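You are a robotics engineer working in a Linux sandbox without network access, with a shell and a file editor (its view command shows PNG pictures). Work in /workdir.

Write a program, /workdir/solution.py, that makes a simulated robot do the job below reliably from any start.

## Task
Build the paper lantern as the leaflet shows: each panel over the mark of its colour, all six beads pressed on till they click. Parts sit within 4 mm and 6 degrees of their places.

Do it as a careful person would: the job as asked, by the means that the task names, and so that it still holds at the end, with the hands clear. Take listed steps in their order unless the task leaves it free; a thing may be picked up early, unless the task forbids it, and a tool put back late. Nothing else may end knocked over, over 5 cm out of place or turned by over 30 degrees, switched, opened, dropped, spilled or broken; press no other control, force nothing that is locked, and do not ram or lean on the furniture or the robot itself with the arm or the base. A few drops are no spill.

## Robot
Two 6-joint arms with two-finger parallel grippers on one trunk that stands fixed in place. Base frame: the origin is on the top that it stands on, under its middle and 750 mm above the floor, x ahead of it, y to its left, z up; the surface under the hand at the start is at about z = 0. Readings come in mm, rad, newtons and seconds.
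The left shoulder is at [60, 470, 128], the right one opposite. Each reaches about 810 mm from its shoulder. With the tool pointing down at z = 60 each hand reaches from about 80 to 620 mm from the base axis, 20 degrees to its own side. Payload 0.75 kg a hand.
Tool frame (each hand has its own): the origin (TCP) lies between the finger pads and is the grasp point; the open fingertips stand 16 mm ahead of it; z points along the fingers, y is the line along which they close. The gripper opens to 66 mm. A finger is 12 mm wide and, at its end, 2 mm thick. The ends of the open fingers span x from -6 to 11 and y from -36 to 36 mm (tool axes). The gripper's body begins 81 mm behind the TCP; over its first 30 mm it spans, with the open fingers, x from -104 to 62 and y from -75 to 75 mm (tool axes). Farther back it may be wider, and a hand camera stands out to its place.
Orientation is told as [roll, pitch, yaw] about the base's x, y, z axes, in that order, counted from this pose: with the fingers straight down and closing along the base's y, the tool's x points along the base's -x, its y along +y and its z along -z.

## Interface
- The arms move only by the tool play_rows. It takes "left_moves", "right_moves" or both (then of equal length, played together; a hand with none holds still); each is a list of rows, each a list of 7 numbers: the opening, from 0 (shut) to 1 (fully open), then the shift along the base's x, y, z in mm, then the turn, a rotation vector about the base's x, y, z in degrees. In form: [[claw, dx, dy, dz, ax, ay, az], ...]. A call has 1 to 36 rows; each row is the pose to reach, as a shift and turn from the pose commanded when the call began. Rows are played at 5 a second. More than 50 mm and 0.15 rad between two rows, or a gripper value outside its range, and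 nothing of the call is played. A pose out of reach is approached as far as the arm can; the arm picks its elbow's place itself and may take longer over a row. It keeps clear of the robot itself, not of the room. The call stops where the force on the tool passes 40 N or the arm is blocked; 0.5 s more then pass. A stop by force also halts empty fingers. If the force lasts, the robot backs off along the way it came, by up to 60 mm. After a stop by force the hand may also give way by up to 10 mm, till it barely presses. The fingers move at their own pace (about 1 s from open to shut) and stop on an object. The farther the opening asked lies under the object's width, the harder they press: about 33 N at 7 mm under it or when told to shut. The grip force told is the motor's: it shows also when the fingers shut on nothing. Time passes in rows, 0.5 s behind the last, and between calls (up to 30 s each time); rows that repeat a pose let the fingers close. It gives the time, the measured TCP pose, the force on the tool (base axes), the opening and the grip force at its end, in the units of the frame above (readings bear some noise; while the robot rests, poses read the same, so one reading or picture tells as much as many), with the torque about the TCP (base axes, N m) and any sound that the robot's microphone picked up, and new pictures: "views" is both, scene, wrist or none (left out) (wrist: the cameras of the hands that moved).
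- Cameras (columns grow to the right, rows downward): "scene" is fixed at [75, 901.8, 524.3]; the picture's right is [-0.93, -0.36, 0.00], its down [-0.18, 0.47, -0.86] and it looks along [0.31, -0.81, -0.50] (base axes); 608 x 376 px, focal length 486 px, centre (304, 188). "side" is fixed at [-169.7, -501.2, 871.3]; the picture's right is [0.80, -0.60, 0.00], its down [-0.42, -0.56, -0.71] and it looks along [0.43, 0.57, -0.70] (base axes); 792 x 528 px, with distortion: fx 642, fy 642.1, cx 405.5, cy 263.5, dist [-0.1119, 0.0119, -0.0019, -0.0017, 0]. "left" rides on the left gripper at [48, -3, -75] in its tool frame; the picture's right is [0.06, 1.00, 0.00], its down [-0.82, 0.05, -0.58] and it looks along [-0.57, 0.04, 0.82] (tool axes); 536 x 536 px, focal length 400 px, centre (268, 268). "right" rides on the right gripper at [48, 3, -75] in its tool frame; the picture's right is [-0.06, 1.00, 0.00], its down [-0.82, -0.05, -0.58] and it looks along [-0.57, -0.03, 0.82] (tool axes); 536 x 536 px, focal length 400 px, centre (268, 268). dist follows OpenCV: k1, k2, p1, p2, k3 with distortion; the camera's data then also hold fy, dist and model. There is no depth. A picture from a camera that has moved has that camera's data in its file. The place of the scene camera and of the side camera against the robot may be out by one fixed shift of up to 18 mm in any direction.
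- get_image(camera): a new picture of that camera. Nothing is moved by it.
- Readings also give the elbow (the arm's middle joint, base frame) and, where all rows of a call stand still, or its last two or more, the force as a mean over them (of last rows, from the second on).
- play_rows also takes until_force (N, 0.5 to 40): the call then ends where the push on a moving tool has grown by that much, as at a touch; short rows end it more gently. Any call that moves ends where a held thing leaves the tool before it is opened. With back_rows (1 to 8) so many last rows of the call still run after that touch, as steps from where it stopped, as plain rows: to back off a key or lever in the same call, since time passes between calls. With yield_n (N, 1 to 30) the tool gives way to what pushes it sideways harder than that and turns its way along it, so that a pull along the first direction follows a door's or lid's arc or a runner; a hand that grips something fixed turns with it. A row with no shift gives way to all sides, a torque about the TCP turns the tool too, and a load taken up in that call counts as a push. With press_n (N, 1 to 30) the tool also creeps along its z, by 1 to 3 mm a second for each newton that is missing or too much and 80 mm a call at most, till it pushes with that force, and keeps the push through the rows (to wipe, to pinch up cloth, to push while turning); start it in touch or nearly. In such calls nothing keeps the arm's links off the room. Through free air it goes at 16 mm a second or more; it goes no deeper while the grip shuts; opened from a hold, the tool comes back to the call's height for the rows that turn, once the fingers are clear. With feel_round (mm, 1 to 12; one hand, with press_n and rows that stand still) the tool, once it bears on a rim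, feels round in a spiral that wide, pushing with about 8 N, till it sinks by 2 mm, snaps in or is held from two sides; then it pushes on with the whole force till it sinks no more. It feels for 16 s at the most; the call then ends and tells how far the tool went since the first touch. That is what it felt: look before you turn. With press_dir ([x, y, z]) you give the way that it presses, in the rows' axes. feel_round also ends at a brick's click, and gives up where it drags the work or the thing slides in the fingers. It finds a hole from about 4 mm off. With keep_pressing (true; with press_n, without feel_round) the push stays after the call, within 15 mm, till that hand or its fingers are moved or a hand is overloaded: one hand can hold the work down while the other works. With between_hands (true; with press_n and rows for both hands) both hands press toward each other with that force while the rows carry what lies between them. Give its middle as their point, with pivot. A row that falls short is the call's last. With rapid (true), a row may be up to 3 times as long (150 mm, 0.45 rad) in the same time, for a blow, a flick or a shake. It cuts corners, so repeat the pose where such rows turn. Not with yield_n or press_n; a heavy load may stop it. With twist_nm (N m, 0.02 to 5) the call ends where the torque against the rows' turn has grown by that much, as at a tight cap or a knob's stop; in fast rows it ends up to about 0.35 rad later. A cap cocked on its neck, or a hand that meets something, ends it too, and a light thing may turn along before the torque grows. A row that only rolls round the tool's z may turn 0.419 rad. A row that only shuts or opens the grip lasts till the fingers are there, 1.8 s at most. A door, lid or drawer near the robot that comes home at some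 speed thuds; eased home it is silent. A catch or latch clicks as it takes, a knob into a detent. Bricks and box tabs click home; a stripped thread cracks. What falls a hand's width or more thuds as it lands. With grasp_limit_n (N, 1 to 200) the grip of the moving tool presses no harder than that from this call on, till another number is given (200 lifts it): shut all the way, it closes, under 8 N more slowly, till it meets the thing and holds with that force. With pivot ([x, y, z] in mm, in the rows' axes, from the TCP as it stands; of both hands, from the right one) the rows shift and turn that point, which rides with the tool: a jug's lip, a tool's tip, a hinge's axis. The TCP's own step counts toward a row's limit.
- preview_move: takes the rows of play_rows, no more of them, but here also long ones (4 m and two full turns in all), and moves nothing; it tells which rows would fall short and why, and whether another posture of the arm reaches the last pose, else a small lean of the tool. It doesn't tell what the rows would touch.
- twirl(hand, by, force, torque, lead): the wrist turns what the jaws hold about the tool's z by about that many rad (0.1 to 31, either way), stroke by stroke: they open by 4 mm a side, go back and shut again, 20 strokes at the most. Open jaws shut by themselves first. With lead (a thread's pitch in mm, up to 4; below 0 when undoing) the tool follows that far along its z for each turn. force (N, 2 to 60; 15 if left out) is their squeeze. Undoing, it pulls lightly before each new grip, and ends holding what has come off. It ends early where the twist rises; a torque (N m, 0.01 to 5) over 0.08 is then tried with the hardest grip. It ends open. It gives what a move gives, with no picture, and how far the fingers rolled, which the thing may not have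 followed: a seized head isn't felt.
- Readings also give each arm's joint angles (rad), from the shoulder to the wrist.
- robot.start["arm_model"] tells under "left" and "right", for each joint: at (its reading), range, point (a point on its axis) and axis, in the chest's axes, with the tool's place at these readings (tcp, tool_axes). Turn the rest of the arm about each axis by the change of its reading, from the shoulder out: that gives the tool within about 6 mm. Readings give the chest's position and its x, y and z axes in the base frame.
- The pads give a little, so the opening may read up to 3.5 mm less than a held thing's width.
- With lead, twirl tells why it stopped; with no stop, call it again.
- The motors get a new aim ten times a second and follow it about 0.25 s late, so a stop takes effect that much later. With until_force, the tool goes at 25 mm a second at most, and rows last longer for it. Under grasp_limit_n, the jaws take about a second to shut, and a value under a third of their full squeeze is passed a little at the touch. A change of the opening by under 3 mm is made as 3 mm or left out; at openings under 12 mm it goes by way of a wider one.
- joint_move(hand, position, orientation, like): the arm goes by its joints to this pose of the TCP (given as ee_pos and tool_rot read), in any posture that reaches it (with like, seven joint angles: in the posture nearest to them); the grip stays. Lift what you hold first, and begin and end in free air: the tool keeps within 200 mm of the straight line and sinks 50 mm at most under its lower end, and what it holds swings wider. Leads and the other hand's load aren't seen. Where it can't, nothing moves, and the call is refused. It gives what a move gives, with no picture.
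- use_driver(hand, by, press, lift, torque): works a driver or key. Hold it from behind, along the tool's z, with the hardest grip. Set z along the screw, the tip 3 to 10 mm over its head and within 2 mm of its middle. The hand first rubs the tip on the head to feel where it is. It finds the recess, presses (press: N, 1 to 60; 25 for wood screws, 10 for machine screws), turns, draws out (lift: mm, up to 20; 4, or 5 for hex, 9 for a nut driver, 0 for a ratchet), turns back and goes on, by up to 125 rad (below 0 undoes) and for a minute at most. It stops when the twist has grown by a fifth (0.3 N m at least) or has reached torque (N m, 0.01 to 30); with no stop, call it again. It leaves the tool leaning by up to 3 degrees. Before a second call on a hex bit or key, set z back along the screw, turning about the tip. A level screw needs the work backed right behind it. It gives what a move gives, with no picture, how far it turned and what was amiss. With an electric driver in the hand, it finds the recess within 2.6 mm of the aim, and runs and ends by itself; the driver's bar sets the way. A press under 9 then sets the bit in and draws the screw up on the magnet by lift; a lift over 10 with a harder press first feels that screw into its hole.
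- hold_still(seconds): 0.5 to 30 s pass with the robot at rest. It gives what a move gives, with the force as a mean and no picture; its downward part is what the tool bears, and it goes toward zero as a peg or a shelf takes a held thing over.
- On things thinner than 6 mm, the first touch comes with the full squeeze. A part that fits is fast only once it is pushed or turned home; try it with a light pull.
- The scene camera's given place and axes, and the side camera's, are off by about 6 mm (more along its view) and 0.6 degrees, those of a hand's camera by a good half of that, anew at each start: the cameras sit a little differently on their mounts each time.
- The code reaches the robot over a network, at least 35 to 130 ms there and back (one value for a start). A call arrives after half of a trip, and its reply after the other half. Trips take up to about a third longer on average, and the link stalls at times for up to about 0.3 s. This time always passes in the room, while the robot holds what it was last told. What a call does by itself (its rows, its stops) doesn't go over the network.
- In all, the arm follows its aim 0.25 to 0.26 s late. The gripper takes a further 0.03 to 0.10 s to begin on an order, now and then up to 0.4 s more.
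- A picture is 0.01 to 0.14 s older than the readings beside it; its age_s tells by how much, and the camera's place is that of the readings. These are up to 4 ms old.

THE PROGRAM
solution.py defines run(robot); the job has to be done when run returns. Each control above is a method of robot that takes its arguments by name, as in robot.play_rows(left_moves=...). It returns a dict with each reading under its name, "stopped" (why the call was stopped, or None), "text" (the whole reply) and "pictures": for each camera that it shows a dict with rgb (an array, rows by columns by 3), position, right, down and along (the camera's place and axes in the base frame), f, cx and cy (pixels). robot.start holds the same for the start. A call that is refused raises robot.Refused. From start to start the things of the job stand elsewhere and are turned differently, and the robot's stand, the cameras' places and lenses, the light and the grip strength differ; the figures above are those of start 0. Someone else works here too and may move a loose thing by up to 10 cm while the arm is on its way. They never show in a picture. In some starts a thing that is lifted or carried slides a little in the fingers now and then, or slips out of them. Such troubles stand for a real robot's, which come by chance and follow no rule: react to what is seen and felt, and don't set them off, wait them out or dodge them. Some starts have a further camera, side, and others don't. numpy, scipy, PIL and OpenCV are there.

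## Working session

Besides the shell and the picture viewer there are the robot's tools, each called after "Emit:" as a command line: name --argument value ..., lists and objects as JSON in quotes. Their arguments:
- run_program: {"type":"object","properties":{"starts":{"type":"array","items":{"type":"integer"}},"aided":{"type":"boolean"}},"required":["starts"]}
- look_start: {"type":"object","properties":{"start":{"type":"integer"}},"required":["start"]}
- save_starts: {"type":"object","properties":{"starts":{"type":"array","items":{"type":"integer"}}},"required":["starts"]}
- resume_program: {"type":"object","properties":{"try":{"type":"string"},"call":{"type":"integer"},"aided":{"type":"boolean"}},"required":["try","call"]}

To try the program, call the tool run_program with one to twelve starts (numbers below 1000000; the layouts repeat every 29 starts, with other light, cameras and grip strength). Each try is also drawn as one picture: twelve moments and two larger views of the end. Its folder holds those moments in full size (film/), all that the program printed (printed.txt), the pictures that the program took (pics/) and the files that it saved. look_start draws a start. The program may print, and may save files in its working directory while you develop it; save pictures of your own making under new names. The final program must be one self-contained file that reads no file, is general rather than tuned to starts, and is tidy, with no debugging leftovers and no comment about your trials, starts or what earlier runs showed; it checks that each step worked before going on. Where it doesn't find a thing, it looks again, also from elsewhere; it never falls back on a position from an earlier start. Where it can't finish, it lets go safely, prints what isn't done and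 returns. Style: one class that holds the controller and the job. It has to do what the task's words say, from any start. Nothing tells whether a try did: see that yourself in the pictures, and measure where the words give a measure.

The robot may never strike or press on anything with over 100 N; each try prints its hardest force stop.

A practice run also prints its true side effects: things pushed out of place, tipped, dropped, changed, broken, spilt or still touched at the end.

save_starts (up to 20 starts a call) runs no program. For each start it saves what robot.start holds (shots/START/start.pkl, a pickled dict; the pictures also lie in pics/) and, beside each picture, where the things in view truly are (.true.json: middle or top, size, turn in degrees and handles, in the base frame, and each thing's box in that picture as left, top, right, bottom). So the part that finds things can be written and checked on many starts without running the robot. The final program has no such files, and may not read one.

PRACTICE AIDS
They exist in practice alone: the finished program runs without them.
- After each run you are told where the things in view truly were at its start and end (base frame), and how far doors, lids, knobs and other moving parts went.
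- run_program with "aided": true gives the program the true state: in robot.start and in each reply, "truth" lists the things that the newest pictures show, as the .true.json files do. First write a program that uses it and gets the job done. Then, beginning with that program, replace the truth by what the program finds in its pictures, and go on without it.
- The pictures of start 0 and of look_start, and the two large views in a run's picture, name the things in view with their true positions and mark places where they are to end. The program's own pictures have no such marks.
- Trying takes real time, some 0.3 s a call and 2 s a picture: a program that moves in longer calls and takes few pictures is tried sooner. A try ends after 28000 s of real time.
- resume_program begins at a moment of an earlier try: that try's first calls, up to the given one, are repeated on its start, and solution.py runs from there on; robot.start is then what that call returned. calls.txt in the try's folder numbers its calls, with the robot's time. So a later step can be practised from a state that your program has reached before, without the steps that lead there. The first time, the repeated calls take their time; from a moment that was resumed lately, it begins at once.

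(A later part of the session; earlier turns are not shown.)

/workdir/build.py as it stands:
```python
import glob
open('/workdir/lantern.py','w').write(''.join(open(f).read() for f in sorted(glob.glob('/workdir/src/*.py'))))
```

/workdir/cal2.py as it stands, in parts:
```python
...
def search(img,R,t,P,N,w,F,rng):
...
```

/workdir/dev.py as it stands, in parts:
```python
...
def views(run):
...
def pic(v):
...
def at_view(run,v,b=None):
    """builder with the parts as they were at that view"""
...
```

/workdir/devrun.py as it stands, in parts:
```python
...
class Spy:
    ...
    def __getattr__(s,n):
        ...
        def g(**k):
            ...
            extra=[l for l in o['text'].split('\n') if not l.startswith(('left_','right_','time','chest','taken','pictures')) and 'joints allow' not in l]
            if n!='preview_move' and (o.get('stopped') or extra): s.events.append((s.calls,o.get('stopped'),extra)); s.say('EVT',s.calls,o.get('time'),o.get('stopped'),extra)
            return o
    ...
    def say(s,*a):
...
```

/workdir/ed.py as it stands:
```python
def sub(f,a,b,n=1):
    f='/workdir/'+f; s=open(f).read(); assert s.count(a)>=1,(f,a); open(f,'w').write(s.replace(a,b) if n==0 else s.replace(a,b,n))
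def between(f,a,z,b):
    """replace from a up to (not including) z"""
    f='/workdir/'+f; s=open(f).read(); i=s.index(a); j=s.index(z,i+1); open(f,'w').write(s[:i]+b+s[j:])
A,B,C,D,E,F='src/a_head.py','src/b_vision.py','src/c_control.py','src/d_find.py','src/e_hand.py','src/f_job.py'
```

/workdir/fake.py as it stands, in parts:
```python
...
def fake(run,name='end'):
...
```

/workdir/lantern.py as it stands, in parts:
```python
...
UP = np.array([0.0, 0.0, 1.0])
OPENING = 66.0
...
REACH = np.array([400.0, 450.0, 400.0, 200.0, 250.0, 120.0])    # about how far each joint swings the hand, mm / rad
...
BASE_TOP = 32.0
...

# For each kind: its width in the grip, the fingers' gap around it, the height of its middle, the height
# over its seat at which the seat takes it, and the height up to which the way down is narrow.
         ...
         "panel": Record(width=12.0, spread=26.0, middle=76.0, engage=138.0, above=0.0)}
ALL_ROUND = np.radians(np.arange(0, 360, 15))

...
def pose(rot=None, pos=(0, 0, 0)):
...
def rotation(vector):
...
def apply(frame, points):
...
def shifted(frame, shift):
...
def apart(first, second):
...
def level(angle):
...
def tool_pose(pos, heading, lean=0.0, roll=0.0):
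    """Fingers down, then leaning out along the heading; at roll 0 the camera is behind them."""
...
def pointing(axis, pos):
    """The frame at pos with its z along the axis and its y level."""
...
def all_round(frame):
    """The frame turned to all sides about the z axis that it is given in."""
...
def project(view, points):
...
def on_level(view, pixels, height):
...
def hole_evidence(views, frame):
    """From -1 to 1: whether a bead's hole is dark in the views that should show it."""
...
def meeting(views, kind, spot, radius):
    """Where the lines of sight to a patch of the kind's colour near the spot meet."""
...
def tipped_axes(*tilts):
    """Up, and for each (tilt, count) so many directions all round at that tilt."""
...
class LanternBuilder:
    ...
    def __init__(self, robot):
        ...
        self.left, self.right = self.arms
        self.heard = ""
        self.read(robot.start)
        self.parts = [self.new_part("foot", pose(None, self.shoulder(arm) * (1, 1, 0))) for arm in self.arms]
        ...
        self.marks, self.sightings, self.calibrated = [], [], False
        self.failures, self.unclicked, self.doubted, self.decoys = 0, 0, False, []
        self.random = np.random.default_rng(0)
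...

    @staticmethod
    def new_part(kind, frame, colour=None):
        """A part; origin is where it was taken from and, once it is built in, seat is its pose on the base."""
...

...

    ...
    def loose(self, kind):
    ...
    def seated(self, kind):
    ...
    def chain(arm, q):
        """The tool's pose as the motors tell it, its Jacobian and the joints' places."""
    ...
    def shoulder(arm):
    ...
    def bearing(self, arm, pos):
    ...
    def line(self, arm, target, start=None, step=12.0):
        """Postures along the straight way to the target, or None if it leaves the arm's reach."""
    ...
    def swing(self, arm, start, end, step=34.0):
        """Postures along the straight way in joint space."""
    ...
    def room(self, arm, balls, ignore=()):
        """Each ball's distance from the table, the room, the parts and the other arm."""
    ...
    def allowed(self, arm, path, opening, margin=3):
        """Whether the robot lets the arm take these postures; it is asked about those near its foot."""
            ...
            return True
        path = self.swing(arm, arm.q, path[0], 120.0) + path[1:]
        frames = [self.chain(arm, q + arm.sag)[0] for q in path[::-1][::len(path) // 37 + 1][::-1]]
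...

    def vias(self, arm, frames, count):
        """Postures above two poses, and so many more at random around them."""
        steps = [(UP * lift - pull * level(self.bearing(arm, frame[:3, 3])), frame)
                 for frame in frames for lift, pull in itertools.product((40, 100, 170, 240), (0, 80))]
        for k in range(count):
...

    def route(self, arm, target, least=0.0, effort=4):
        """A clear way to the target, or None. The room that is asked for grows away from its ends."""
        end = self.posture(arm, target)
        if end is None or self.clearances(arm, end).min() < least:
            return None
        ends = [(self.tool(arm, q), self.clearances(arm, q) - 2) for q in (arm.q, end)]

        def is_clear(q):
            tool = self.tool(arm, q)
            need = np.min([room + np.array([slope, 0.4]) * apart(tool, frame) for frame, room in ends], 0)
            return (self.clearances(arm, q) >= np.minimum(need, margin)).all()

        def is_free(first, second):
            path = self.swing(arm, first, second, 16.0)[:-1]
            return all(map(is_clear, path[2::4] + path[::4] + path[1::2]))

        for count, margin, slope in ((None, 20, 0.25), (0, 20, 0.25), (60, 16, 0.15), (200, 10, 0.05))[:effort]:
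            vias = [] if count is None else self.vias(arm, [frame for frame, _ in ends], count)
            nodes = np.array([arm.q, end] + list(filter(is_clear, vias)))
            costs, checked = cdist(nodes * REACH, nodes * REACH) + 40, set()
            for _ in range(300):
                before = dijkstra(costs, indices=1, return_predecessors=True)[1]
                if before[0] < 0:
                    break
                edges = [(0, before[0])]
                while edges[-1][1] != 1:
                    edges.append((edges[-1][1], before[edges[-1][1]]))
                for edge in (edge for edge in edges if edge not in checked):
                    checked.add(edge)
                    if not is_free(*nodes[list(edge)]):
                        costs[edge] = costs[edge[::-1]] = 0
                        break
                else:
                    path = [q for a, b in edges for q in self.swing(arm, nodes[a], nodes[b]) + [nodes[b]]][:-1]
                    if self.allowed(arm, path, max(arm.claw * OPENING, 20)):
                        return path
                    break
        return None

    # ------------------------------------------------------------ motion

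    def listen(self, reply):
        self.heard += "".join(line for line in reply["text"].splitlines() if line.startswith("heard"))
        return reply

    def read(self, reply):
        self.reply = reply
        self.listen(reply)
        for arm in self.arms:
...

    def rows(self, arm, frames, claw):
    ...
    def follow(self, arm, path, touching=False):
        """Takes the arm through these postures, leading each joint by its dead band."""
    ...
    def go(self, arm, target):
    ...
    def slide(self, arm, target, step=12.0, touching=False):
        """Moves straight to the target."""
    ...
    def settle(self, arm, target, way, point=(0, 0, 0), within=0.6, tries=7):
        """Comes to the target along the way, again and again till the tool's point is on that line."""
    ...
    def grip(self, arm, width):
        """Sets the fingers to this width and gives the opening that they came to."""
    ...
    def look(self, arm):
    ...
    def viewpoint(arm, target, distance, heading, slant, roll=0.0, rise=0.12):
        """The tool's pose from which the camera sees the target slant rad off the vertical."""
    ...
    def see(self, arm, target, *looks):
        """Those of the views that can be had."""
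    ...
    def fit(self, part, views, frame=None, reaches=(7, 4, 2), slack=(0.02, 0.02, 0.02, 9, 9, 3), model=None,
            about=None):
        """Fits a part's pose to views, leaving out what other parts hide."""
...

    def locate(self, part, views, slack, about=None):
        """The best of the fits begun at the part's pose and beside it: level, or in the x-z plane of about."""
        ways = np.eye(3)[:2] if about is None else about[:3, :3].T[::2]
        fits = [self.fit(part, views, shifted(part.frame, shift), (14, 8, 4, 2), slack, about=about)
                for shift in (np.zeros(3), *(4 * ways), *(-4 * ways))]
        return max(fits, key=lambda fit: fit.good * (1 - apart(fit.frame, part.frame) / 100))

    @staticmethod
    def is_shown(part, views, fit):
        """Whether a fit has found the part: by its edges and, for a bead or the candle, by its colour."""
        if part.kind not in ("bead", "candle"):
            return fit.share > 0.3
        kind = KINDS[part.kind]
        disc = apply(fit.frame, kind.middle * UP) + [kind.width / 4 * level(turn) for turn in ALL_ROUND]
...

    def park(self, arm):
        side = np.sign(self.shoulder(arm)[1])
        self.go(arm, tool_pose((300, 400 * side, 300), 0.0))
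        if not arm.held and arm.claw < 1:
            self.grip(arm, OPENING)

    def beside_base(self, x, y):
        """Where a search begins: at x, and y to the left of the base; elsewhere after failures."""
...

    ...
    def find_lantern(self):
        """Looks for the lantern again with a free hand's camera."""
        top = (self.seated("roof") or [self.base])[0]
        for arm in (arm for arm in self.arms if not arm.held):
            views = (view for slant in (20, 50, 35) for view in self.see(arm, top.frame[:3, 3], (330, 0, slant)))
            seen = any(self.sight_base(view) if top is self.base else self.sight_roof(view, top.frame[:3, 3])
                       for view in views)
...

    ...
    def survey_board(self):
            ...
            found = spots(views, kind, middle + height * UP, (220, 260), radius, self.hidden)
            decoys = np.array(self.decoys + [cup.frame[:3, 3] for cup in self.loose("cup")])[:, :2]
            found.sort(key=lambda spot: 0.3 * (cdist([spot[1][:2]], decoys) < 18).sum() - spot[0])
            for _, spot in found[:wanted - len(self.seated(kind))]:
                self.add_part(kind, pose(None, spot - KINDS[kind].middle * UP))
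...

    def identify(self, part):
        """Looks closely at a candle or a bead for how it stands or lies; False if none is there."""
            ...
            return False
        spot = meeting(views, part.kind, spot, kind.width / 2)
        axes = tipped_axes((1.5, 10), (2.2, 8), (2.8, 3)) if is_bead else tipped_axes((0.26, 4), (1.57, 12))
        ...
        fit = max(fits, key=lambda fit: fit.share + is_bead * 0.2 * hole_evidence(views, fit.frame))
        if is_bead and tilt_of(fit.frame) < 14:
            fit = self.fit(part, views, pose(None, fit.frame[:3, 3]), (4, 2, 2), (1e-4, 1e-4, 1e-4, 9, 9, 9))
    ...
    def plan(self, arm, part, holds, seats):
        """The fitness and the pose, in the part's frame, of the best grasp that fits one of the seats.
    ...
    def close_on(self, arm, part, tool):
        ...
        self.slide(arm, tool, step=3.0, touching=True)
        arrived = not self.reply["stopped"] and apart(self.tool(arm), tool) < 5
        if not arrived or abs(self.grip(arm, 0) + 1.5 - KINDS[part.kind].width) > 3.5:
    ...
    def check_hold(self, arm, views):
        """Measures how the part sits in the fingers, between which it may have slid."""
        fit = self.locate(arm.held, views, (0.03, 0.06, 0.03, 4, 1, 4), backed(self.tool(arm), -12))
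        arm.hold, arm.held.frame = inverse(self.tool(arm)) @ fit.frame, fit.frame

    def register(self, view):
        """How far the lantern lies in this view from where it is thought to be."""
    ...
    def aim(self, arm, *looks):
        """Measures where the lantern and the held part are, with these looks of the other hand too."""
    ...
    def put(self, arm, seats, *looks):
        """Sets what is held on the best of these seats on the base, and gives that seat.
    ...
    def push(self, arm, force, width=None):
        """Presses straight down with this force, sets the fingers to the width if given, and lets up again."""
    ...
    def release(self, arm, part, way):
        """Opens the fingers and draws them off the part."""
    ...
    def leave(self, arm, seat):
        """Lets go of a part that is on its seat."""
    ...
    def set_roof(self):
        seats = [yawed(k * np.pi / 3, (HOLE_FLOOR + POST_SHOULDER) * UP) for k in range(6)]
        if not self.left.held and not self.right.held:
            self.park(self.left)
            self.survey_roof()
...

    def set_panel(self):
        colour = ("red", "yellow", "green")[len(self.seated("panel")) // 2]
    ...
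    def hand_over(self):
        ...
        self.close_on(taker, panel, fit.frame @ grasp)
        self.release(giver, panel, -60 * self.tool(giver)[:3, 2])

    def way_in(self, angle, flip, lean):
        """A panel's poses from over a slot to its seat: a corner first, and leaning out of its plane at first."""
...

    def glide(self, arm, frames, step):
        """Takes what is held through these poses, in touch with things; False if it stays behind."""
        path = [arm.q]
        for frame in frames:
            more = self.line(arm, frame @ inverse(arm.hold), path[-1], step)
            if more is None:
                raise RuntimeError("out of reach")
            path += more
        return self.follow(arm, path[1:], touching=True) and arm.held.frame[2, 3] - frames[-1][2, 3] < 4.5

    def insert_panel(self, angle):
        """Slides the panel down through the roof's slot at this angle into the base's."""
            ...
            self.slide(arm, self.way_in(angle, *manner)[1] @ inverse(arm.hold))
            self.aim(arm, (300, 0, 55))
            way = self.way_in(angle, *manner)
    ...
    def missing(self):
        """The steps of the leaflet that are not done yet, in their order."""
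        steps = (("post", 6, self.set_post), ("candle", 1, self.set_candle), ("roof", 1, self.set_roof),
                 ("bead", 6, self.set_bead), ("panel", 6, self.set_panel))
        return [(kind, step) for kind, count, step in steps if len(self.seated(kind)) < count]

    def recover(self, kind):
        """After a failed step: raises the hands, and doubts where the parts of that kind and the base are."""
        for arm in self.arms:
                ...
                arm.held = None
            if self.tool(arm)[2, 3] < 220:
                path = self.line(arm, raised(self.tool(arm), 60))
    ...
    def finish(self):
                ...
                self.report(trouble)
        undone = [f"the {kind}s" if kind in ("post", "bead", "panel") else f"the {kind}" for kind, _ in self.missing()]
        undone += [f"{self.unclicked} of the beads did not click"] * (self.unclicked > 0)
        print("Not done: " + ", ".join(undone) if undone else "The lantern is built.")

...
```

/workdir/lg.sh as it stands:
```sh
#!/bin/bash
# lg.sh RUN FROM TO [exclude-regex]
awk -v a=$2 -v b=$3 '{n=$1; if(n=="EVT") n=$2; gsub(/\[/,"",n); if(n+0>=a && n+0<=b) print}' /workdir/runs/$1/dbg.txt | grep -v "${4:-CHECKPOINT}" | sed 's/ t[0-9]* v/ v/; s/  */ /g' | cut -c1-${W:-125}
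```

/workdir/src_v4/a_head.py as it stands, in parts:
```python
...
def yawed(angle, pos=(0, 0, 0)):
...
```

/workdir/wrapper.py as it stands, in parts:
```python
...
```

```bash
cd /workdir; cat runs/03[4-9]*/dbg.txt runs/04*/dbg.txt 2>/dev/null | grep -o "heard[^']*'" | sort | uniq -c; python3 - <<'E'
import re,glob,collections,numpy as np
D=collections.defaultdict(list)
for f in glob.glob('/workdir/runs/03[6-9]*/dbg.txt')+glob.glob('/workdir/runs/04*/dbg.txt'):
    for l in open(f):
        m=re.search(r'locate (\w+) (\w+) (\d) share ([\d.]+)',l)
        if m and '139' not in f: D[m[1],m[2],m[3]].append(float(m[4]))
for k in sorted(D): print(k,len(D[k]),np.percentile(D[k],[0,10,50,100]).round(2))
E
grep -h TROUBLE runs/04*/dbg.txt | cut -c1-150; grep -h "^EVT" runs/04[12]*/dbg.txt | grep -v "heard: snap\|heard: pop" | cut -c1-220 | head -30
```

```text
      7 heard: pop'
     71 heard: snap'
      1 heard: thud'
('check_hold', 'bead', '1') 40 [0.49 0.62 0.73 0.92]
('check_hold', 'candle', '1') 6 [0.63 0.63 0.66 0.69]
('check_hold', 'panel', '2') 38 [0.18 0.38 0.52 0.72]
('check_hold', 'post', '1') 36 [0.64 0.67 0.74 0.82]
('check_hold', 'roof', '3') 6 [0.43 0.45 0.52 0.67]
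('hand_over', 'panel', '1') 36 [0.53 0.61 0.65 0.74]
('take', 'bead', '1') 41 [0.   0.53 0.61 0.74]
('take', 'candle', '1') 6 [0.8  0.8  0.82 0.83]
('take', 'panel', '1') 36 [0.39 0.46 0.6  0.7 ]
('take', 'post', '1') 36 [0.55 0.63 0.72 0.89]
('take', 'roof', '1') 8 [0.61 0.64 0.69 0.72]
('verify', 'bead', '1') 36 [0.4  0.5  0.62 0.74]
('verify', 'candle', '1') 6 [0.78 0.79 0.8  0.83]
('verify', 'panel', '1') 36 [0.55 0.58 0.68 0.8 ]
('verify', 'panel', '3') 1 [0.62 0.62 0.62 0.62]
('verify', 'post', '1') 36 [0.61 0.7  0.78 0.87]
('verify', 'roof', '1') 6 [0.66 0.68 0.73 0.76]
[448 t686 v102] TROUBLE no room to take the bead take:1377 < rearrange:1559 < take_upright:1570 < set_bead:1638 < build:1815
[507 t722 v110] TROUBLE no room to take the bead take:1377 < rearrange:1559 < take_upright:1570 < set_bead:1638 < build:1815
[556 t808 v126] TROUBLE the bead is not where it was take_upright:1566 < set_bead:1638 < build:1815
[573 t836 v134] TROUBLE the bead is not where it was take_upright:1566 < set_bead:1638 < build:1815
[635 t871 v142] TROUBLE no room to take the bead take:1377 < rearrange:1559 < take_upright:1570 < set_bead:1638 < build:1815
[657 t910 v151] TROUBLE no room to take the bead take:1377 < rearrange:1559 < take_upright:1570 < set_bead:1638 < build:1815
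[729 t945 v159] TROUBLE no room to take the bead take:1377 < rearrange:1559 < take_upright:1570 < set_bead:1638 < build:1815
[314 t532 v82] TROUBLE the bead is not where it was take:1384 < take_upright:1569 < set_bead:1638 < build:1815
[167 t272 v43] TROUBLE no clear way travel:947 < go:953 < put:1447 < set_candle:1611 < build:1815
[171 t278 v43] TROUBLE no clear way travel:947 < go:953 < put:1447 < set_candle:1611 < build:1815
[218 t376 v56] TROUBLE the fingers missed the roof close_on:1397 < take:1386 < set_roof:1622 < build:1815
[250 t442 v67] TROUBLE the roof has slipped out of the fingers send:920 < follow:933 < slide:960 < take:1387 < set_roof:1622 < build:1815
[352 t638 v100] TROUBLE the bead is not where it was take:1384 < take_upright:1569 < set_bead:1638 < build:1815
[636 t876 v123] TROUBLE the lantern is not where it was register:1414 < aim:1425 < insert_panel:1752 < set_panel:1676 < build:1815
[649 t896 v128] TROUBLE the lantern is not where it was register:1414 < aim:1425 < insert_panel:1752 < set_panel:1676 < build:1815
[674 t937 v135] TROUBLE the panel does not enter the roof insert_panel:1759 < set_panel:1676 < build:1815
[719 t1015 v142] TROUBLE the panel does not enter the base insert_panel:1768 < set_panel:1676 < build:1815
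[724 t1018 v144] TROUBLE the lantern is not where it was register:1414 < aim:1425 < insert_panel:1752 < set_panel:1676 < build:1815
[758 t1085 v147] TROUBLE the panel does not enter the base insert_panel:1768 < set_panel:1676 < build:1815
[788 t1139 v149] TROUBLE the panel does not enter the base insert_panel:1768 < set_panel:1676 < build:1815
[819 t1192 v151] TROUBLE the panel does not enter the base insert_panel:1768 < set_panel:1676 < build:1815
[505 t860 v118] TROUBLE no clear way travel:947 < go:953 < hand_over:1712 < set_panel:1675 < build:1815
EVT 764 975.8 None ["left hand out of reach, approached as far as the arm can: row 1 (row 1: the arm would meet the robot's body; short by 3.0 mm and 0.017 rad)"]
EVT 250 441.8 stopped in row 6 (left hand): the held thing left the tool; the commanded pose is now the measured one ['stopped in row 6 (left hand): the held thing left the tool; the commanded pose is now the measured on
EVT 740 1050.2 stopped in row 8 (left hand): the force on the tool passed its limit at 44 N (the readings are from after the stop); the commanded pose is now the measured one ['stops so far: 1, the hardest at 44 N', 'sto
EVT 741 1051.7 None ['stops so far: 1, the hardest at 44 N']
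EVT 742 1053.9 stopped in row 8 (left hand): the force on the tool passed its limit at 43 N (the readings are from after the stop); the commanded pose is now the measured one ['stops so far: 2, the hardest at 44 N', 'sto
EVT 743 1055.4 None ['stops so far: 2, the hardest at 44 N']
EVT 744 1057.4 None ['stops so far: 2, the hardest at 44 N']
EVT 745 1059.2 None ['stops so far: 2, the hardest at 44 N']
EVT 753 1073.1 None ['stops so far: 2, the hardest at 44 N']
EVT 754 1075.3 None ['stops so far: 2, the hardest at 44 N']
EVT 755 1076.7 None ['stops so far: 2, the hardest at 44 N']
EVT 756 1078.9 None ['stops so far: 2, the hardest at 44 N']
EVT 757 1080.2 None ['stops so far: 2, the hardest at 44 N']
EVT 758 1085.3 None ['stops so far: 2, the hardest at 44 N']
EVT 759 1086.5 None ['stops so far: 2, the hardest at 44 N']
EVT 760 1087.9 None ['stops so far: 2, the hardest at 44 N']
EVT 761 1089.2 None ['stops so far: 2, the hardest at 44 N']
EVT 764 1091.3 None ['stops so far: 2, the hardest at 44 N']
EVT 765 1092.8 None ['stops so far: 2, the hardest at 44 N']
EVT 766 1094.4 None ['stops so far: 2, the hardest at 44 N']
EVT 767 1096.0 None ['stops so far: 2, the hardest at 44 N']
EVT 768 1099.8 None ['stops so far: 2, the hardest at 44 N']
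EVT 769 1103.0 None ['stops so far: 2, the hardest at 44 N']
EVT 770 1104.7 None ['stops so far: 2, the hardest at 44 N']
EVT 771 1106.1 None ['stops so far: 2, the hardest at 44 N']
EVT 772 1107.9 None ['stops so far: 2, the hardest at 44 N']
EVT 773 1109.2 None ['stops so far: 2, the hardest at 44 N']
EVT 774 1111.2 None ['stops so far: 2, the hardest at 44 N']
EVT 775 1112.6 None ['stops so far: 2, the hardest at 44 N']
EVT 776 1114.5 None ['stops so far: 2, the hardest at 44 N']
```

```bash
cd /workdir; W=150 ./lg.sh 042_start141 495 520; W=150 ./lg.sh 041_start129 155 180; cat > t27.py <<'E'
from fake import *
b=fake('042_start141','t505'); g,t=b.right,b.left
print(b.tool(g)[:3,3],b.tool(t)[:3,3],g.held and g.held.frame[:3,3],b.clearances(g,g.q),b.clearances(t,t.q),t.opening,t.claw,b.floors)
grasp=b.tab_grasp(12,15,0.)
T=backed(g.held.frame@grasp,55); q=b.posture(t,T); print(T[:3,3],q, q is not None and b.clearances(t,q))
E
python3 t27.py
```

```text
[495 v117] grip left 66.0 -> 65.7 0.1
[495 v117] plan right panel [465. 2. 7.] score -1.1 lean 50 cpu 0.0
[495 v117] plan right panel [465. 2. 7.] score -inf lean False cpu 0.0
[497 v118] locate take panel 1 share 0.56 good 44 [0.2 0.2 0. ] [-0.6 0.8 -0. ]
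[502 v118] settle 0.61 in 5
[503 v118] slide lag [-1.2 0.5 2.2] [-8.7, -5.3, -1.2] open 25.8
[504 v118] grip right 0 -> 10.8 32.8
[505 v118] TROUBLE no clear way travel:947 < go:953 < hand_over:1712 < set_panel:1675 < build:1815
[510 v119] locate hand_over panel 1 share 0.64 good 59 [ 1.2 -0.4 0.5] [ 3.1 3.9 -0.5]
[513 v119] settle 1.31 in 3
[514 v119] slide lag [0.6 1.5 2.6] [0.6, 0.9, 2.1] open 25.8
[515 v119] grip left 0 -> 10.8 32.7
[516 v119] grip right 26.0 -> 25.8 0.0
[156 v42] plan left candle [212. 535. 8.] score -0.8 lean 22 cpu 6.2
[159 v43] locate take candle 1 share 0.83 good 101 [ 0.2 -0.3 0. ] [1. 0.5 0.1]
[161 v43] settle 0.31 in 2
[162 v43] slide lag [ 0.1 -0.5 0.3] [1.1, -0.8, 2.9] open 53.5
[163 v43] grip left 0 -> 36.4 32.5
[167 v43] TROUBLE no clear way travel:947 < go:953 < put:1447 < set_candle:1611 < build:1815
[171 v43] TROUBLE no clear way travel:947 < go:953 < put:1447 < set_candle:1611 < build:1815
[178 v44] fit base 1 share 0.45 good 66 [-0. 0. 0.3] [-0.9 -0.6 -0.1]
[178 v44] locate check_hold candle 1 share 0.63 good 65 [ 0.4 -0.1 0.1] [-0.3 0.9 -0.1]
[178 v44] hold candle [-0.3 0.4 -0.1] [-0.9 -0.2 0.2] open 36.4
[468.86 -28.81 197.84] [294.15 400.02 302.6 ] [460.74   0.97  41.99] [  7.55 -19.01] [122.43 256.29] 65.7 1.0 {'left': 30.0, 'middle': 30.0, 'right': 60.0}
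[464.35  34.36 253.09] None False
```

```bash
cd /workdir; sed -n 160,180p runs/041_start129/calls.txt | cut -c1-200; cat > t27.py <<'E'
from fake import *
b=fake('041_start129','t167'); a=b.left
print(b.tool(a)[:3,3],b.tool(a)[:3,2],a.q,b.clearances(a,a.q))
seats=[yawed(t,BASE_TOP*UP) for t in np.radians(np.arange(0,360,5))]
seat=b.best_seat(a,a.held,a.hold,b.on_base(seats))[1]
T=raised(seat@inverse(a.hold),90); q=b.posture(a,T); print(T[:3,3],q,b.clearances(a,q))
def al(arm,path,op,m=3):
    print('path',[tuple(b.tool(a,q)[:3,3].round().astype(int).tolist()) for q in path][:8]); return False
b.allowed=al
b.route(a,T)
b=fake('042_start141','t505'); a=b.right
print(a.q)
for h in (0,10,20,30,40,60): 
    q=b.posture(a,raised(b.tool(a),h),a.q,0.); print(h,q is not None and b.clearances(a,q))
E
python3 t27.py
```

```text
160 265.1 s play_rows
161 266.7 s play_rows
162 268.7 s play_rows
163 270.1 s play_rows
164 271.7 s play_rows
165 272.8 s preview_move
166 274.3 s preview_move
167 276.4 s preview_move
168 278.4 s play_rows
169 279.5 s preview_move
170 281.4 s preview_move
171 283.1 s preview_move
172 285.1 s play_rows
173 286.2 s preview_move
174 287.3 s preview_move
175 297.0 s play_rows
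176 298.2 s play_rows
177 300.0 s play_rows
178 300.1 s get_image
179 301.8 s play_rows
180 303.4 s play_rows
[213.4  535.5   90.83] [-0.13  0.36 -0.93] [ 0.03 -0.46  2.55 -0.39  1.23  2.15] [35.49 13.56]
[230.93 166.5  167.86] [ 0.95 -0.22  2.06  0.23  0.98 -0.62] [36.53 99.94]
path [(219, 529, 94), (224, 521, 97), (229, 514, 101), (234, 506, 105), (239, 498, 108), (243, 490, 112), (247, 482, 116), (250, 473, 120)]
path [(219, 529, 94), (224, 521, 97), (229, 514, 101), (234, 506, 105), (239, 498, 108), (243, 490, 112), (247, 482, 116), (250, 473, 120)]
path [(219, 528, 93), (224, 521, 95), (230, 513, 98), (234, 505, 100), (239, 497, 103), (243, 489, 105), (247, 480, 108), (251, 472, 111)]
[0.58 0.59 1.03 0.86 1.21 1.88]
0 [  7.55 -19.01]
10 [17.55 -9.01]
20 [26.28  0.7 ]
30 [26.29 10.55]
40 [26.31 20.55]
60 [26.34 40.55]
```

```bash
cd /workdir; ls runs | tail -8; grep -h "fall short" -r runs/04[0-9]*/printed.txt | cut -c1-600 | head -8; cat solution.py | head -30
```

```text
040_start103
041_start120
041_start125
041_start129
042_start139
042_start141
042_start142
043_start103
left hand would fall short: row 2, 3, 4, 5, 6 (row 2: the arm would meet the robot's body; short by 10.0 mm and 0.0 rad; another posture of the arm reaches the last pose)
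dict_keys(['stopped', 'text', 'left hand would fall short', 'pictures'])
left hand would fall short: row 2, 3, 4 (row 2: the arm would meet the robot's body; short by 9.0 mm and 0.0 rad; no clear posture reaches the last pose from here)
import numpy as np
def run(robot):
    u=np.array([-154,93,0])/180
    r=robot.preview_move(left_moves=[[.5,*(u*k),0,0,0] for k in (20,60,100,140,100,60,20)]); print(r['text']); print(r.keys())
    r=robot.preview_move(left_moves=[[.5,*(u*k),0,-25,0] for k in (20,60,100,140)]); print(r['text'])
```

```bash
cd /workdir; cat > e32.py <<'E'
from ed import *
# --- kinds: how near the hand has to come
between(A,'# For each kind: its width','ALL_ROUND =','''# For each kind: its width in the grip, the fingers' gap around it, how far the hand may be off as it grips, the height
# of its middle, the height over its seat at which the seat takes it, and that up to which the way down is narrow.
KINDS = {"post": Record(width=12.0, spread=34.0, play=8.0, middle=82.0, engage=24.0, above=44.0),
         "candle": Record(width=37.8, spread=54.0, play=6.0, middle=24.0, engage=8.0, above=90.0),
         "roof": Record(width=26.0, spread=48.0, play=9.0, middle=8.0, engage=20.5, above=45.0),
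         "bead": Record(width=17.8, spread=27.0, play=5.0, middle=9.0, engage=12.5, above=40.0),
         "panel": Record(width=12.0, spread=26.0, play=6.0, middle=76.0, engage=138.0, above=0.0)}
''')
sub(E,'apart(self.tool(arm), tool) < 5','apart(self.tool(arm), tool) < KINDS[part.kind].play')
# --- allowed / route
between(C,'        path = self.swing(arm, arm.q, path[0], 120.0) + path[1:]','    def vias','''        run_up = self.swing(arm, arm.q, path[0], 120.0)[-12:-1]
        frames = [self.chain(arm, q + arm.sag)[0] for q in run_up + path[::-1][::len(path) // 25 + 1][::-1]]
        frames = [shifted(frame, -margin * level(self.bearing(arm, frame[:3, 3]))) for frame in frames]
        reply = self.listen(self.robot.preview_move(**self.rows(arm, frames, opening / OPENING)))
        short = re.search(r"fall short: row (\\d+, )*(\\d+)", reply["text"])
        return int(short[2]) <= len(run_up) if short else "fall short" not in reply["text"]

''')
sub(C,'itertools.product((40, 100, 170, 240), (0, 80))','itertools.product((40, 100, 170, 240), (0, 80, -60))')
between(C,'    def route(self','    # ------------------------------------------------------------ motion','''    def route(self, arm, target, least=0.0, effort=4):
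        """A clear way to the target, or None. The room that is asked for grows away from its ends."""
        end, opening = self.posture(arm, target), max(arm.claw * OPENING, 20)
        if end is None or self.clearances(arm, end).min() < least or not self.allowed(arm, [end], opening):
            return None
        ends = [(self.tool(arm, q), self.clearances(arm, q) - 2) for q in (arm.q, end)]

        def is_clear(q):
            tool = self.tool(arm, q)
            need = np.min([room + np.array([slope, 0.4]) * apart(tool, frame) for frame, room in ends], 0)
            return (self.clearances(arm, q) >= np.minimum(need, margin)).all()

        for count, margin, slope in ((None, 20, 0.25), (0, 20, 0.25), (60, 16, 0.15), (200, 10, 0.05))[:effort]:
            vias = [] if count is None else self.vias(arm, [frame for frame, _ in ends], count)
            path = self.shortest(arm, np.array([arm.q, end] + list(filter(is_clear, vias))), is_clear, opening)
            if path:
                return path
        return None

    def shortest(self, arm, nodes, is_clear, opening):
        """The shortest clear way from the first of these postures to the second by way of the others, or None."""
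        costs, free, refusals = cdist(nodes * REACH, nodes * REACH) + 40, set(), 0
        for _ in range(300):
            before = dijkstra(costs, indices=1, return_predecessors=True)[1]
            if before[0] < 0 or refusals > 5:
                break
            edges = [(0, before[0])]
            while edges[-1][1] != 1:
                edges.append((edges[-1][1], before[edges[-1][1]]))
            for edge in (edge for edge in edges if edge not in free):
                path = self.swing(arm, *nodes[list(edge)], 16.0)
                clear = all(map(is_clear, path[2:-1:4] + path[:-1:4] + path[1:-1:2]))
                if not (clear and self.allowed(arm, path, opening)):
                    costs[edge] = costs[edge[::-1]] = 0
                    refusals += clear
                    break
                free.add(edge)
            else:
                return [q for a, b in edges for q in self.swing(arm, nodes[a], nodes[b]) + [nodes[b]]][:-1]
        return None

''')
# --- clicks
sub(C,'        self.heard = ""\n','        self.clicks = 0\n')
sub(C,'self.failures, self.unclicked, self.doubted, self.decoys = 0, 0, False, []','self.failures, self.doubted, self.decoys = 0, False, []')
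between(C,'    def listen(self','    def read(self','''    def listen(self, reply):
        """Counts the beads that are fast: one snaps as it goes home and pops as it comes loose."""
        heard = "".join(line for line in reply["text"].splitlines() if line.startswith("heard"))
        self.clicks += heard.count("snap") - heard.count("pop")
        return reply

''')
between(F,'        self.heard = ""\n','    def set_panel','''        wanted = self.clicks + 1
        seat, bead = self.put(arm, seats), arm.held
        self.press_home(arm, (14, 20, 26, 32), wanted)
        self.leave(arm, seat)
        for _ in range(3):
            if self.clicks < wanted:
                self.thumb(bead)

    def press_home(self, arm, forces, wanted):
        """Presses harder and harder till so many beads have clicked."""
        for force in forces:
            if self.clicks < wanted:
                self.push(arm, force)

    def thumb(self, bead):
        """Presses on top of a bead with the shut fingertips."""
        arm, wanted = self.left, self.clicks + 1
        holds = [(lean / 4, all_round(backed(tool_pose(19 * UP, 0, np.radians(lean)), 16))) for lean in (0, 10, 20)]
        touch = self.plan(arm, bead, holds, None)[1]
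        if touch is None:
            raise RuntimeError("no room to press the bead")
        arm.claw = KINDS["bead"].spread / OPENING
        self.go(arm, raised(bead.frame @ touch, 40))
        tool = self.locate(bead, [self.look(arm)], (0.01, 0.01, 0.01, 4, 4, 1)).frame @ touch
        self.grip(arm, 0)
        self.settle(arm, raised(tool, 6), -UP, 16 * UP)
        self.slide(arm, raised(tool, -1), step=3.0, touching=True)
        self.press_home(arm, (20, 30, 38, 46), wanted)
        self.slide(arm, raised(tool, 40))
        self.grip(arm, KINDS["bead"].spread)

    def press_beads(self):
        """Presses on one bead after the other till all have clicked."""
        for bead in self.seated("bead"):
            if self.clicks < 6:
                self.thumb(bead)
        if self.clicks < 6:
            raise RuntimeError("a bead does not click")

''')
between(F,'        steps = (("post", 6','    def recover','''        steps = (("post", 6, self.set_post), ("candle", 1, self.set_candle), ("roof", 1, self.set_roof),
                 ("bead", 6, self.set_bead), ("panel", 6, self.set_panel))
        return ([(kind, step) for kind, count, step in steps if len(self.seated(kind)) < count]
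                + [("click", self.press_beads)] * (self.clicks < 6))

''')
between(F,'        undone = [f"the {kind}s"','        print("Not done','''        undone = [f"the {kind}" + "s" * (kind not in ("candle", "roof")) for kind, _ in self.missing()]
''')
# --- held parts may have turned in the fingers
between(C,'    def locate(self','    @staticmethod\n    def is_shown','''    def locate(self, part, views, slack, about=None):
        """The best of the fits begun at the part's pose and beside it.

        That is level, or shifted in the x-z plane of about and turned about its y."""
        steps = [pose(None, way * 4) for way in np.eye(3)[:2] if about is None]
        if about is not None:
            steps = [about @ step @ inverse(about) for step in (pose(None, (4, 0, 0)), pose(None, (0, 0, 4)),
                                                                pose(rotation((0, 0.045, 0))), pose(rotation((0, 0.09, 0))))]
        fits = [self.fit(part, views, step @ part.frame, (14, 8, 4, 2), slack, about=about)
                for step in (np.eye(4), *steps, *map(inverse, steps))]
        return max(fits, key=lambda fit: fit.good * (1 - apart(fit.frame, part.frame) / 100))

''')
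sub(F,'self.aim(arm, (300, 0, 55))','self.aim(arm, (300, 35, 62), (300, -20, 62))')
sub(F,'''        self.release(giver, panel, -60 * self.tool(giver)[:3, 2])
''','''        self.release(giver, panel, -60 * self.tool(giver)[:3, 2])
        self.grip(giver, OPENING)
''')
E
python3 e32.py && python3 build.py && grep -n "heard\|unclicked" lantern.py devrun.py fake.py | cut -c1-160; cat > t28.py <<'E'
from fake import *
for run,name in (('042_start139','s15'),('041_start120','s07'),('041_start125','s15'),('042_start141','s15'),('042_start142','s15')):
    b=fake(run,name); a=b.right; c=b.base.frame[:3,3]; tgt=c+(0,0,175)
    out=[]
    for turn in (-50,-35,-20,0,20,35,50):
        T=b.viewpoint(a,tgt,300,b.bearing(a,tgt)+np.radians(turn),np.radians(62)); q=b.posture(a,T)
        out.append((turn,None if q is None else int(b.clearances(a,q).min())))
    print(run,c.round(),np.degrees(b.bearing(a,tgt)).round(),out)
E
python3 t28.py
```

```text
lantern.py:894:        heard = "".join(line for line in reply["text"].splitlines() if line.startswith("heard"))
lantern.py:895:        self.clicks += heard.count("snap") - heard.count("pop")
devrun.py:33:            s.random=np.random.default_rng(0); s.heard=s.__dict__.get('heard',''); s.failures=s.__dict__.get('failures',0); s.unclicked=0; s.doubte
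fake.py:6:    t=0; heard='snap'
fake.py:21:    def push(s,*a): s.heard='snap'
042_start139 [272. 237.   0.] 73.0 [(-50, None), (-35, None), (-20, 7), (0, 79), (20, 122), (35, None), (50, None)]
041_start120 [230.  73.  -0.] 73.0 [(-50, -64), (-35, -49), (-20, 10), (0, 89), (20, 89), (35, 89), (50, 89)]
041_start125 [298. 145.  -0.] 69.0 [(-50, None), (-35, -31), (-20, 30), (0, 93), (20, 121), (35, 123), (50, None)]
042_start141 [229. 232.   0.] 76.0 [(-50, None), (-35, None), (-20, -20), (0, 29), (20, 32), (35, None), (50, None)]
042_start142 [304. 188.   0.] 70.0 [(-50, None), (-35, -21), (-20, 30), (0, 95), (20, 121), (35, 123), (50, None)]
```

```bash
cd /workdir; cat > e33.py <<'E'
from ed import *
between(E,'        fit = self.locate(arm.held, views, (0.03','    def register','''        for _ in range(3):
            fit = self.locate(arm.held, views, (0.03, 0.06, 0.03, 4, 1, 4), backed(self.tool(arm), -12))
            arm.hold, arm.held.frame = inverse(self.tool(arm)) @ fit.frame, fit.frame
            if fit.share > 0.33:
                break

''')
between(D,'    def park(self','    def beside_base','''    def park(self, arm):
        side = np.sign(self.shoulder(arm)[1])
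        self.go(arm, tool_pose((300, 400 * side, 360 if arm.held else 300), 0.0))
        if not arm.held and arm.claw < 1:
            self.grip(arm, OPENING)

''')
sub(D,'''        top = (self.seated("roof") or [self.base])[0]
        for arm in (arm''','''        top = (self.seated("roof") or [self.base])[0]
        for arm in self.arms:
            self.park(arm)
        for arm in (arm''')
between(D,'            decoys = np.array(','            for _, spot in found[:wanted','''            found.sort(key=lambda spot: self.doubt(spot[1]) - spot[0])
''')
sub(D,'    def identify(self, part):','''    def doubt(self, spot):
        """How much a find here is to be doubted: on a cup or an earlier false find, at the lantern or the leaflet."""
        decoys = np.array(self.decoys + [cup.frame[:3, 3] for cup in self.loose("cup")])
        at_lantern = np.linalg.norm(spot[:2] - self.base.frame[:2, 3]) < 130
        return 0.3 * ((cdist([spot[:2]], decoys[:, :2]) < 18).sum() + at_lantern + (spot[0] > 520))

    def identify(self, part):''')
between(D,'        spot = meeting(views, part.kind','        if is_bead and tilt_of','''        if np.ptp([view["cam"][:3, 3] for view in views], axis=0).max() < near / 2:
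            views += self.see(self.left, spot, (near, 0, -30))
        spot = meeting(views, part.kind, spot, kind.width / 2)
        axes = tipped_axes((1.5, 10), (2.2, 8), (2.8, 3)) if is_bead else tipped_axes((0.26, 4), (1.57, 12))
        for give in (9, 0.3):
            starts = [pointing(axis, spot - kind.middle * axis) for axis in axes]
            starts += [pointing(axis, spot * (1, 1, 0) + (4 + kind.middle) * UP - kind.middle * axis)
                       for axis in axes if axis[2] > 0.9]
            fits = [self.fit(part, views, start, (12, 8, 5, 3, 2, 2), (0.3, 0.3, 0.3, 9, 9, give), about=pose(None, spot))
                    for start in starts]
            fit = max(fits, key=lambda fit: fit.share + is_bead * 0.2 * hole_evidence(views, fit.frame))
            sunk, spot = -apply(fit.frame, part.shape[0])[:, 2].min(), apply(fit.frame, kind.middle * UP)
            if sunk < 1.5:
                break
            spot = on_level(views[0], project(views[0], spot), spot[2] + sunk)
''')
between(F,'    def glide(self','    def insert_panel','''    def glide(self, arm, frames, step):
        """Takes what is held through these poses, in touch with things; False if it stays behind."""
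        path = [arm.q]
        for frame in frames:
            path += self.line(arm, frame @ inverse(arm.hold), path[-1], step) or path[-1:]
        return self.follow(arm, path[1:], touching=True) and arm.held.frame[2, 3] - frames[-1][2, 3] < 4.5

''')
between(F,'            if self.tool(arm)[2, 3] < 220:','        if not self.left.held and not self.right.held:\n            self.forget','''            room = self.clearances(arm, arm.q)
            path = self.line(arm, raised(self.tool(arm), 60)) or self.line(arm, raised(self.tool(arm), 30))
            if room.min() < 50 and path and self.clearances(arm, path[-1])[0] > min(room[0], 10):
                self.follow(arm, path)
''')
sub('devrun.py',"s.heard=s.__dict__.get('heard',''); ","s.clicks=s.__dict__.get('clicks',len(s.seated('bead'))); ")
sub('devrun.py',"s.unclicked=0; ","")
sub('devrun.py',"if n!='preview_move' and (o.get('stopped') or extra)","extra=[l for l in extra if not l.startswith('stops so far')]\n            if n=='preview_move' and 'fall short' in o['text']: s.say('PRV',s.calls,len(list(k.values())[0]),o['text'][21:110].replace('\\n',' '))\n            if n!='preview_move' and (o.get('stopped') or extra)")
sub('fake.py',"t=0; heard='snap'","t=0; clicks=0")
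sub('fake.py',"s.heard='snap'","s.clicks+=1")
sub('lg.sh','if(n=="EVT")','if(n=="EVT"||n=="PRV")')
E
python3 e33.py && python3 build.py && cat > t29.py <<'E'
from dev import *
from lantern import *
import time
run='041_start120'; V=views(run)
for idx in ((99,100,101),(107,108,109),(139,140,141)):
    vs=[pic(V[i]) for i in idx]; b=at_view(run,vs[0]); b.decoys=[]
    c=on_level(vs[0],(268,268+48),9)
    bead=min([p for p in b.parts if p.kind=='bead'],key=lambda p:np.linalg.norm(p.frame[:3,3]-c))
    calls=[vs,[]]; b.see=lambda *a:calls.pop(0)
    t=time.time(); r=b.identify(bead); print(r,apply(bead.frame,9*UP),bead.frame[:3,2],time.time()-t,[ (t['centre'],t.get('tilt'),t['yaw']) for t in vs[0]['truth'] if 'bead' in t['name']])
E
python3 t29.py; timeout 500 python3 t8.py 3 | tail -8
```

```text
True [182.66 464.31   9.18] [-0.98 -0.17  0.  ] 7.08352255821228 [([363.0, 473.0, 18.0], 0, -167.0)]
True [182.73 464.33   9.25] [-0.99 -0.13  0.02] 6.807377338409424 [([363.0, 473.0, 18.0], 0, -167.0)]
True [182.52 464.47   9.65] [-0.99 -0.15  0.06] 5.804188013076782 [([249.0, 148.0, 170.0], 1, 124.0)]
== layout 3 6 6
rearranged bead 125 -> 90 cpu 19
rearranged bead 90 -> 0 cpu 5
rearranged bead 125 -> 90 cpu 17
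rearranged bead 90 -> 0 cpu 4
The lantern is built.
rows/5 1179 cpu 119
```

```bash
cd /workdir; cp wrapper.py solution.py
```

```text
(no output)
```

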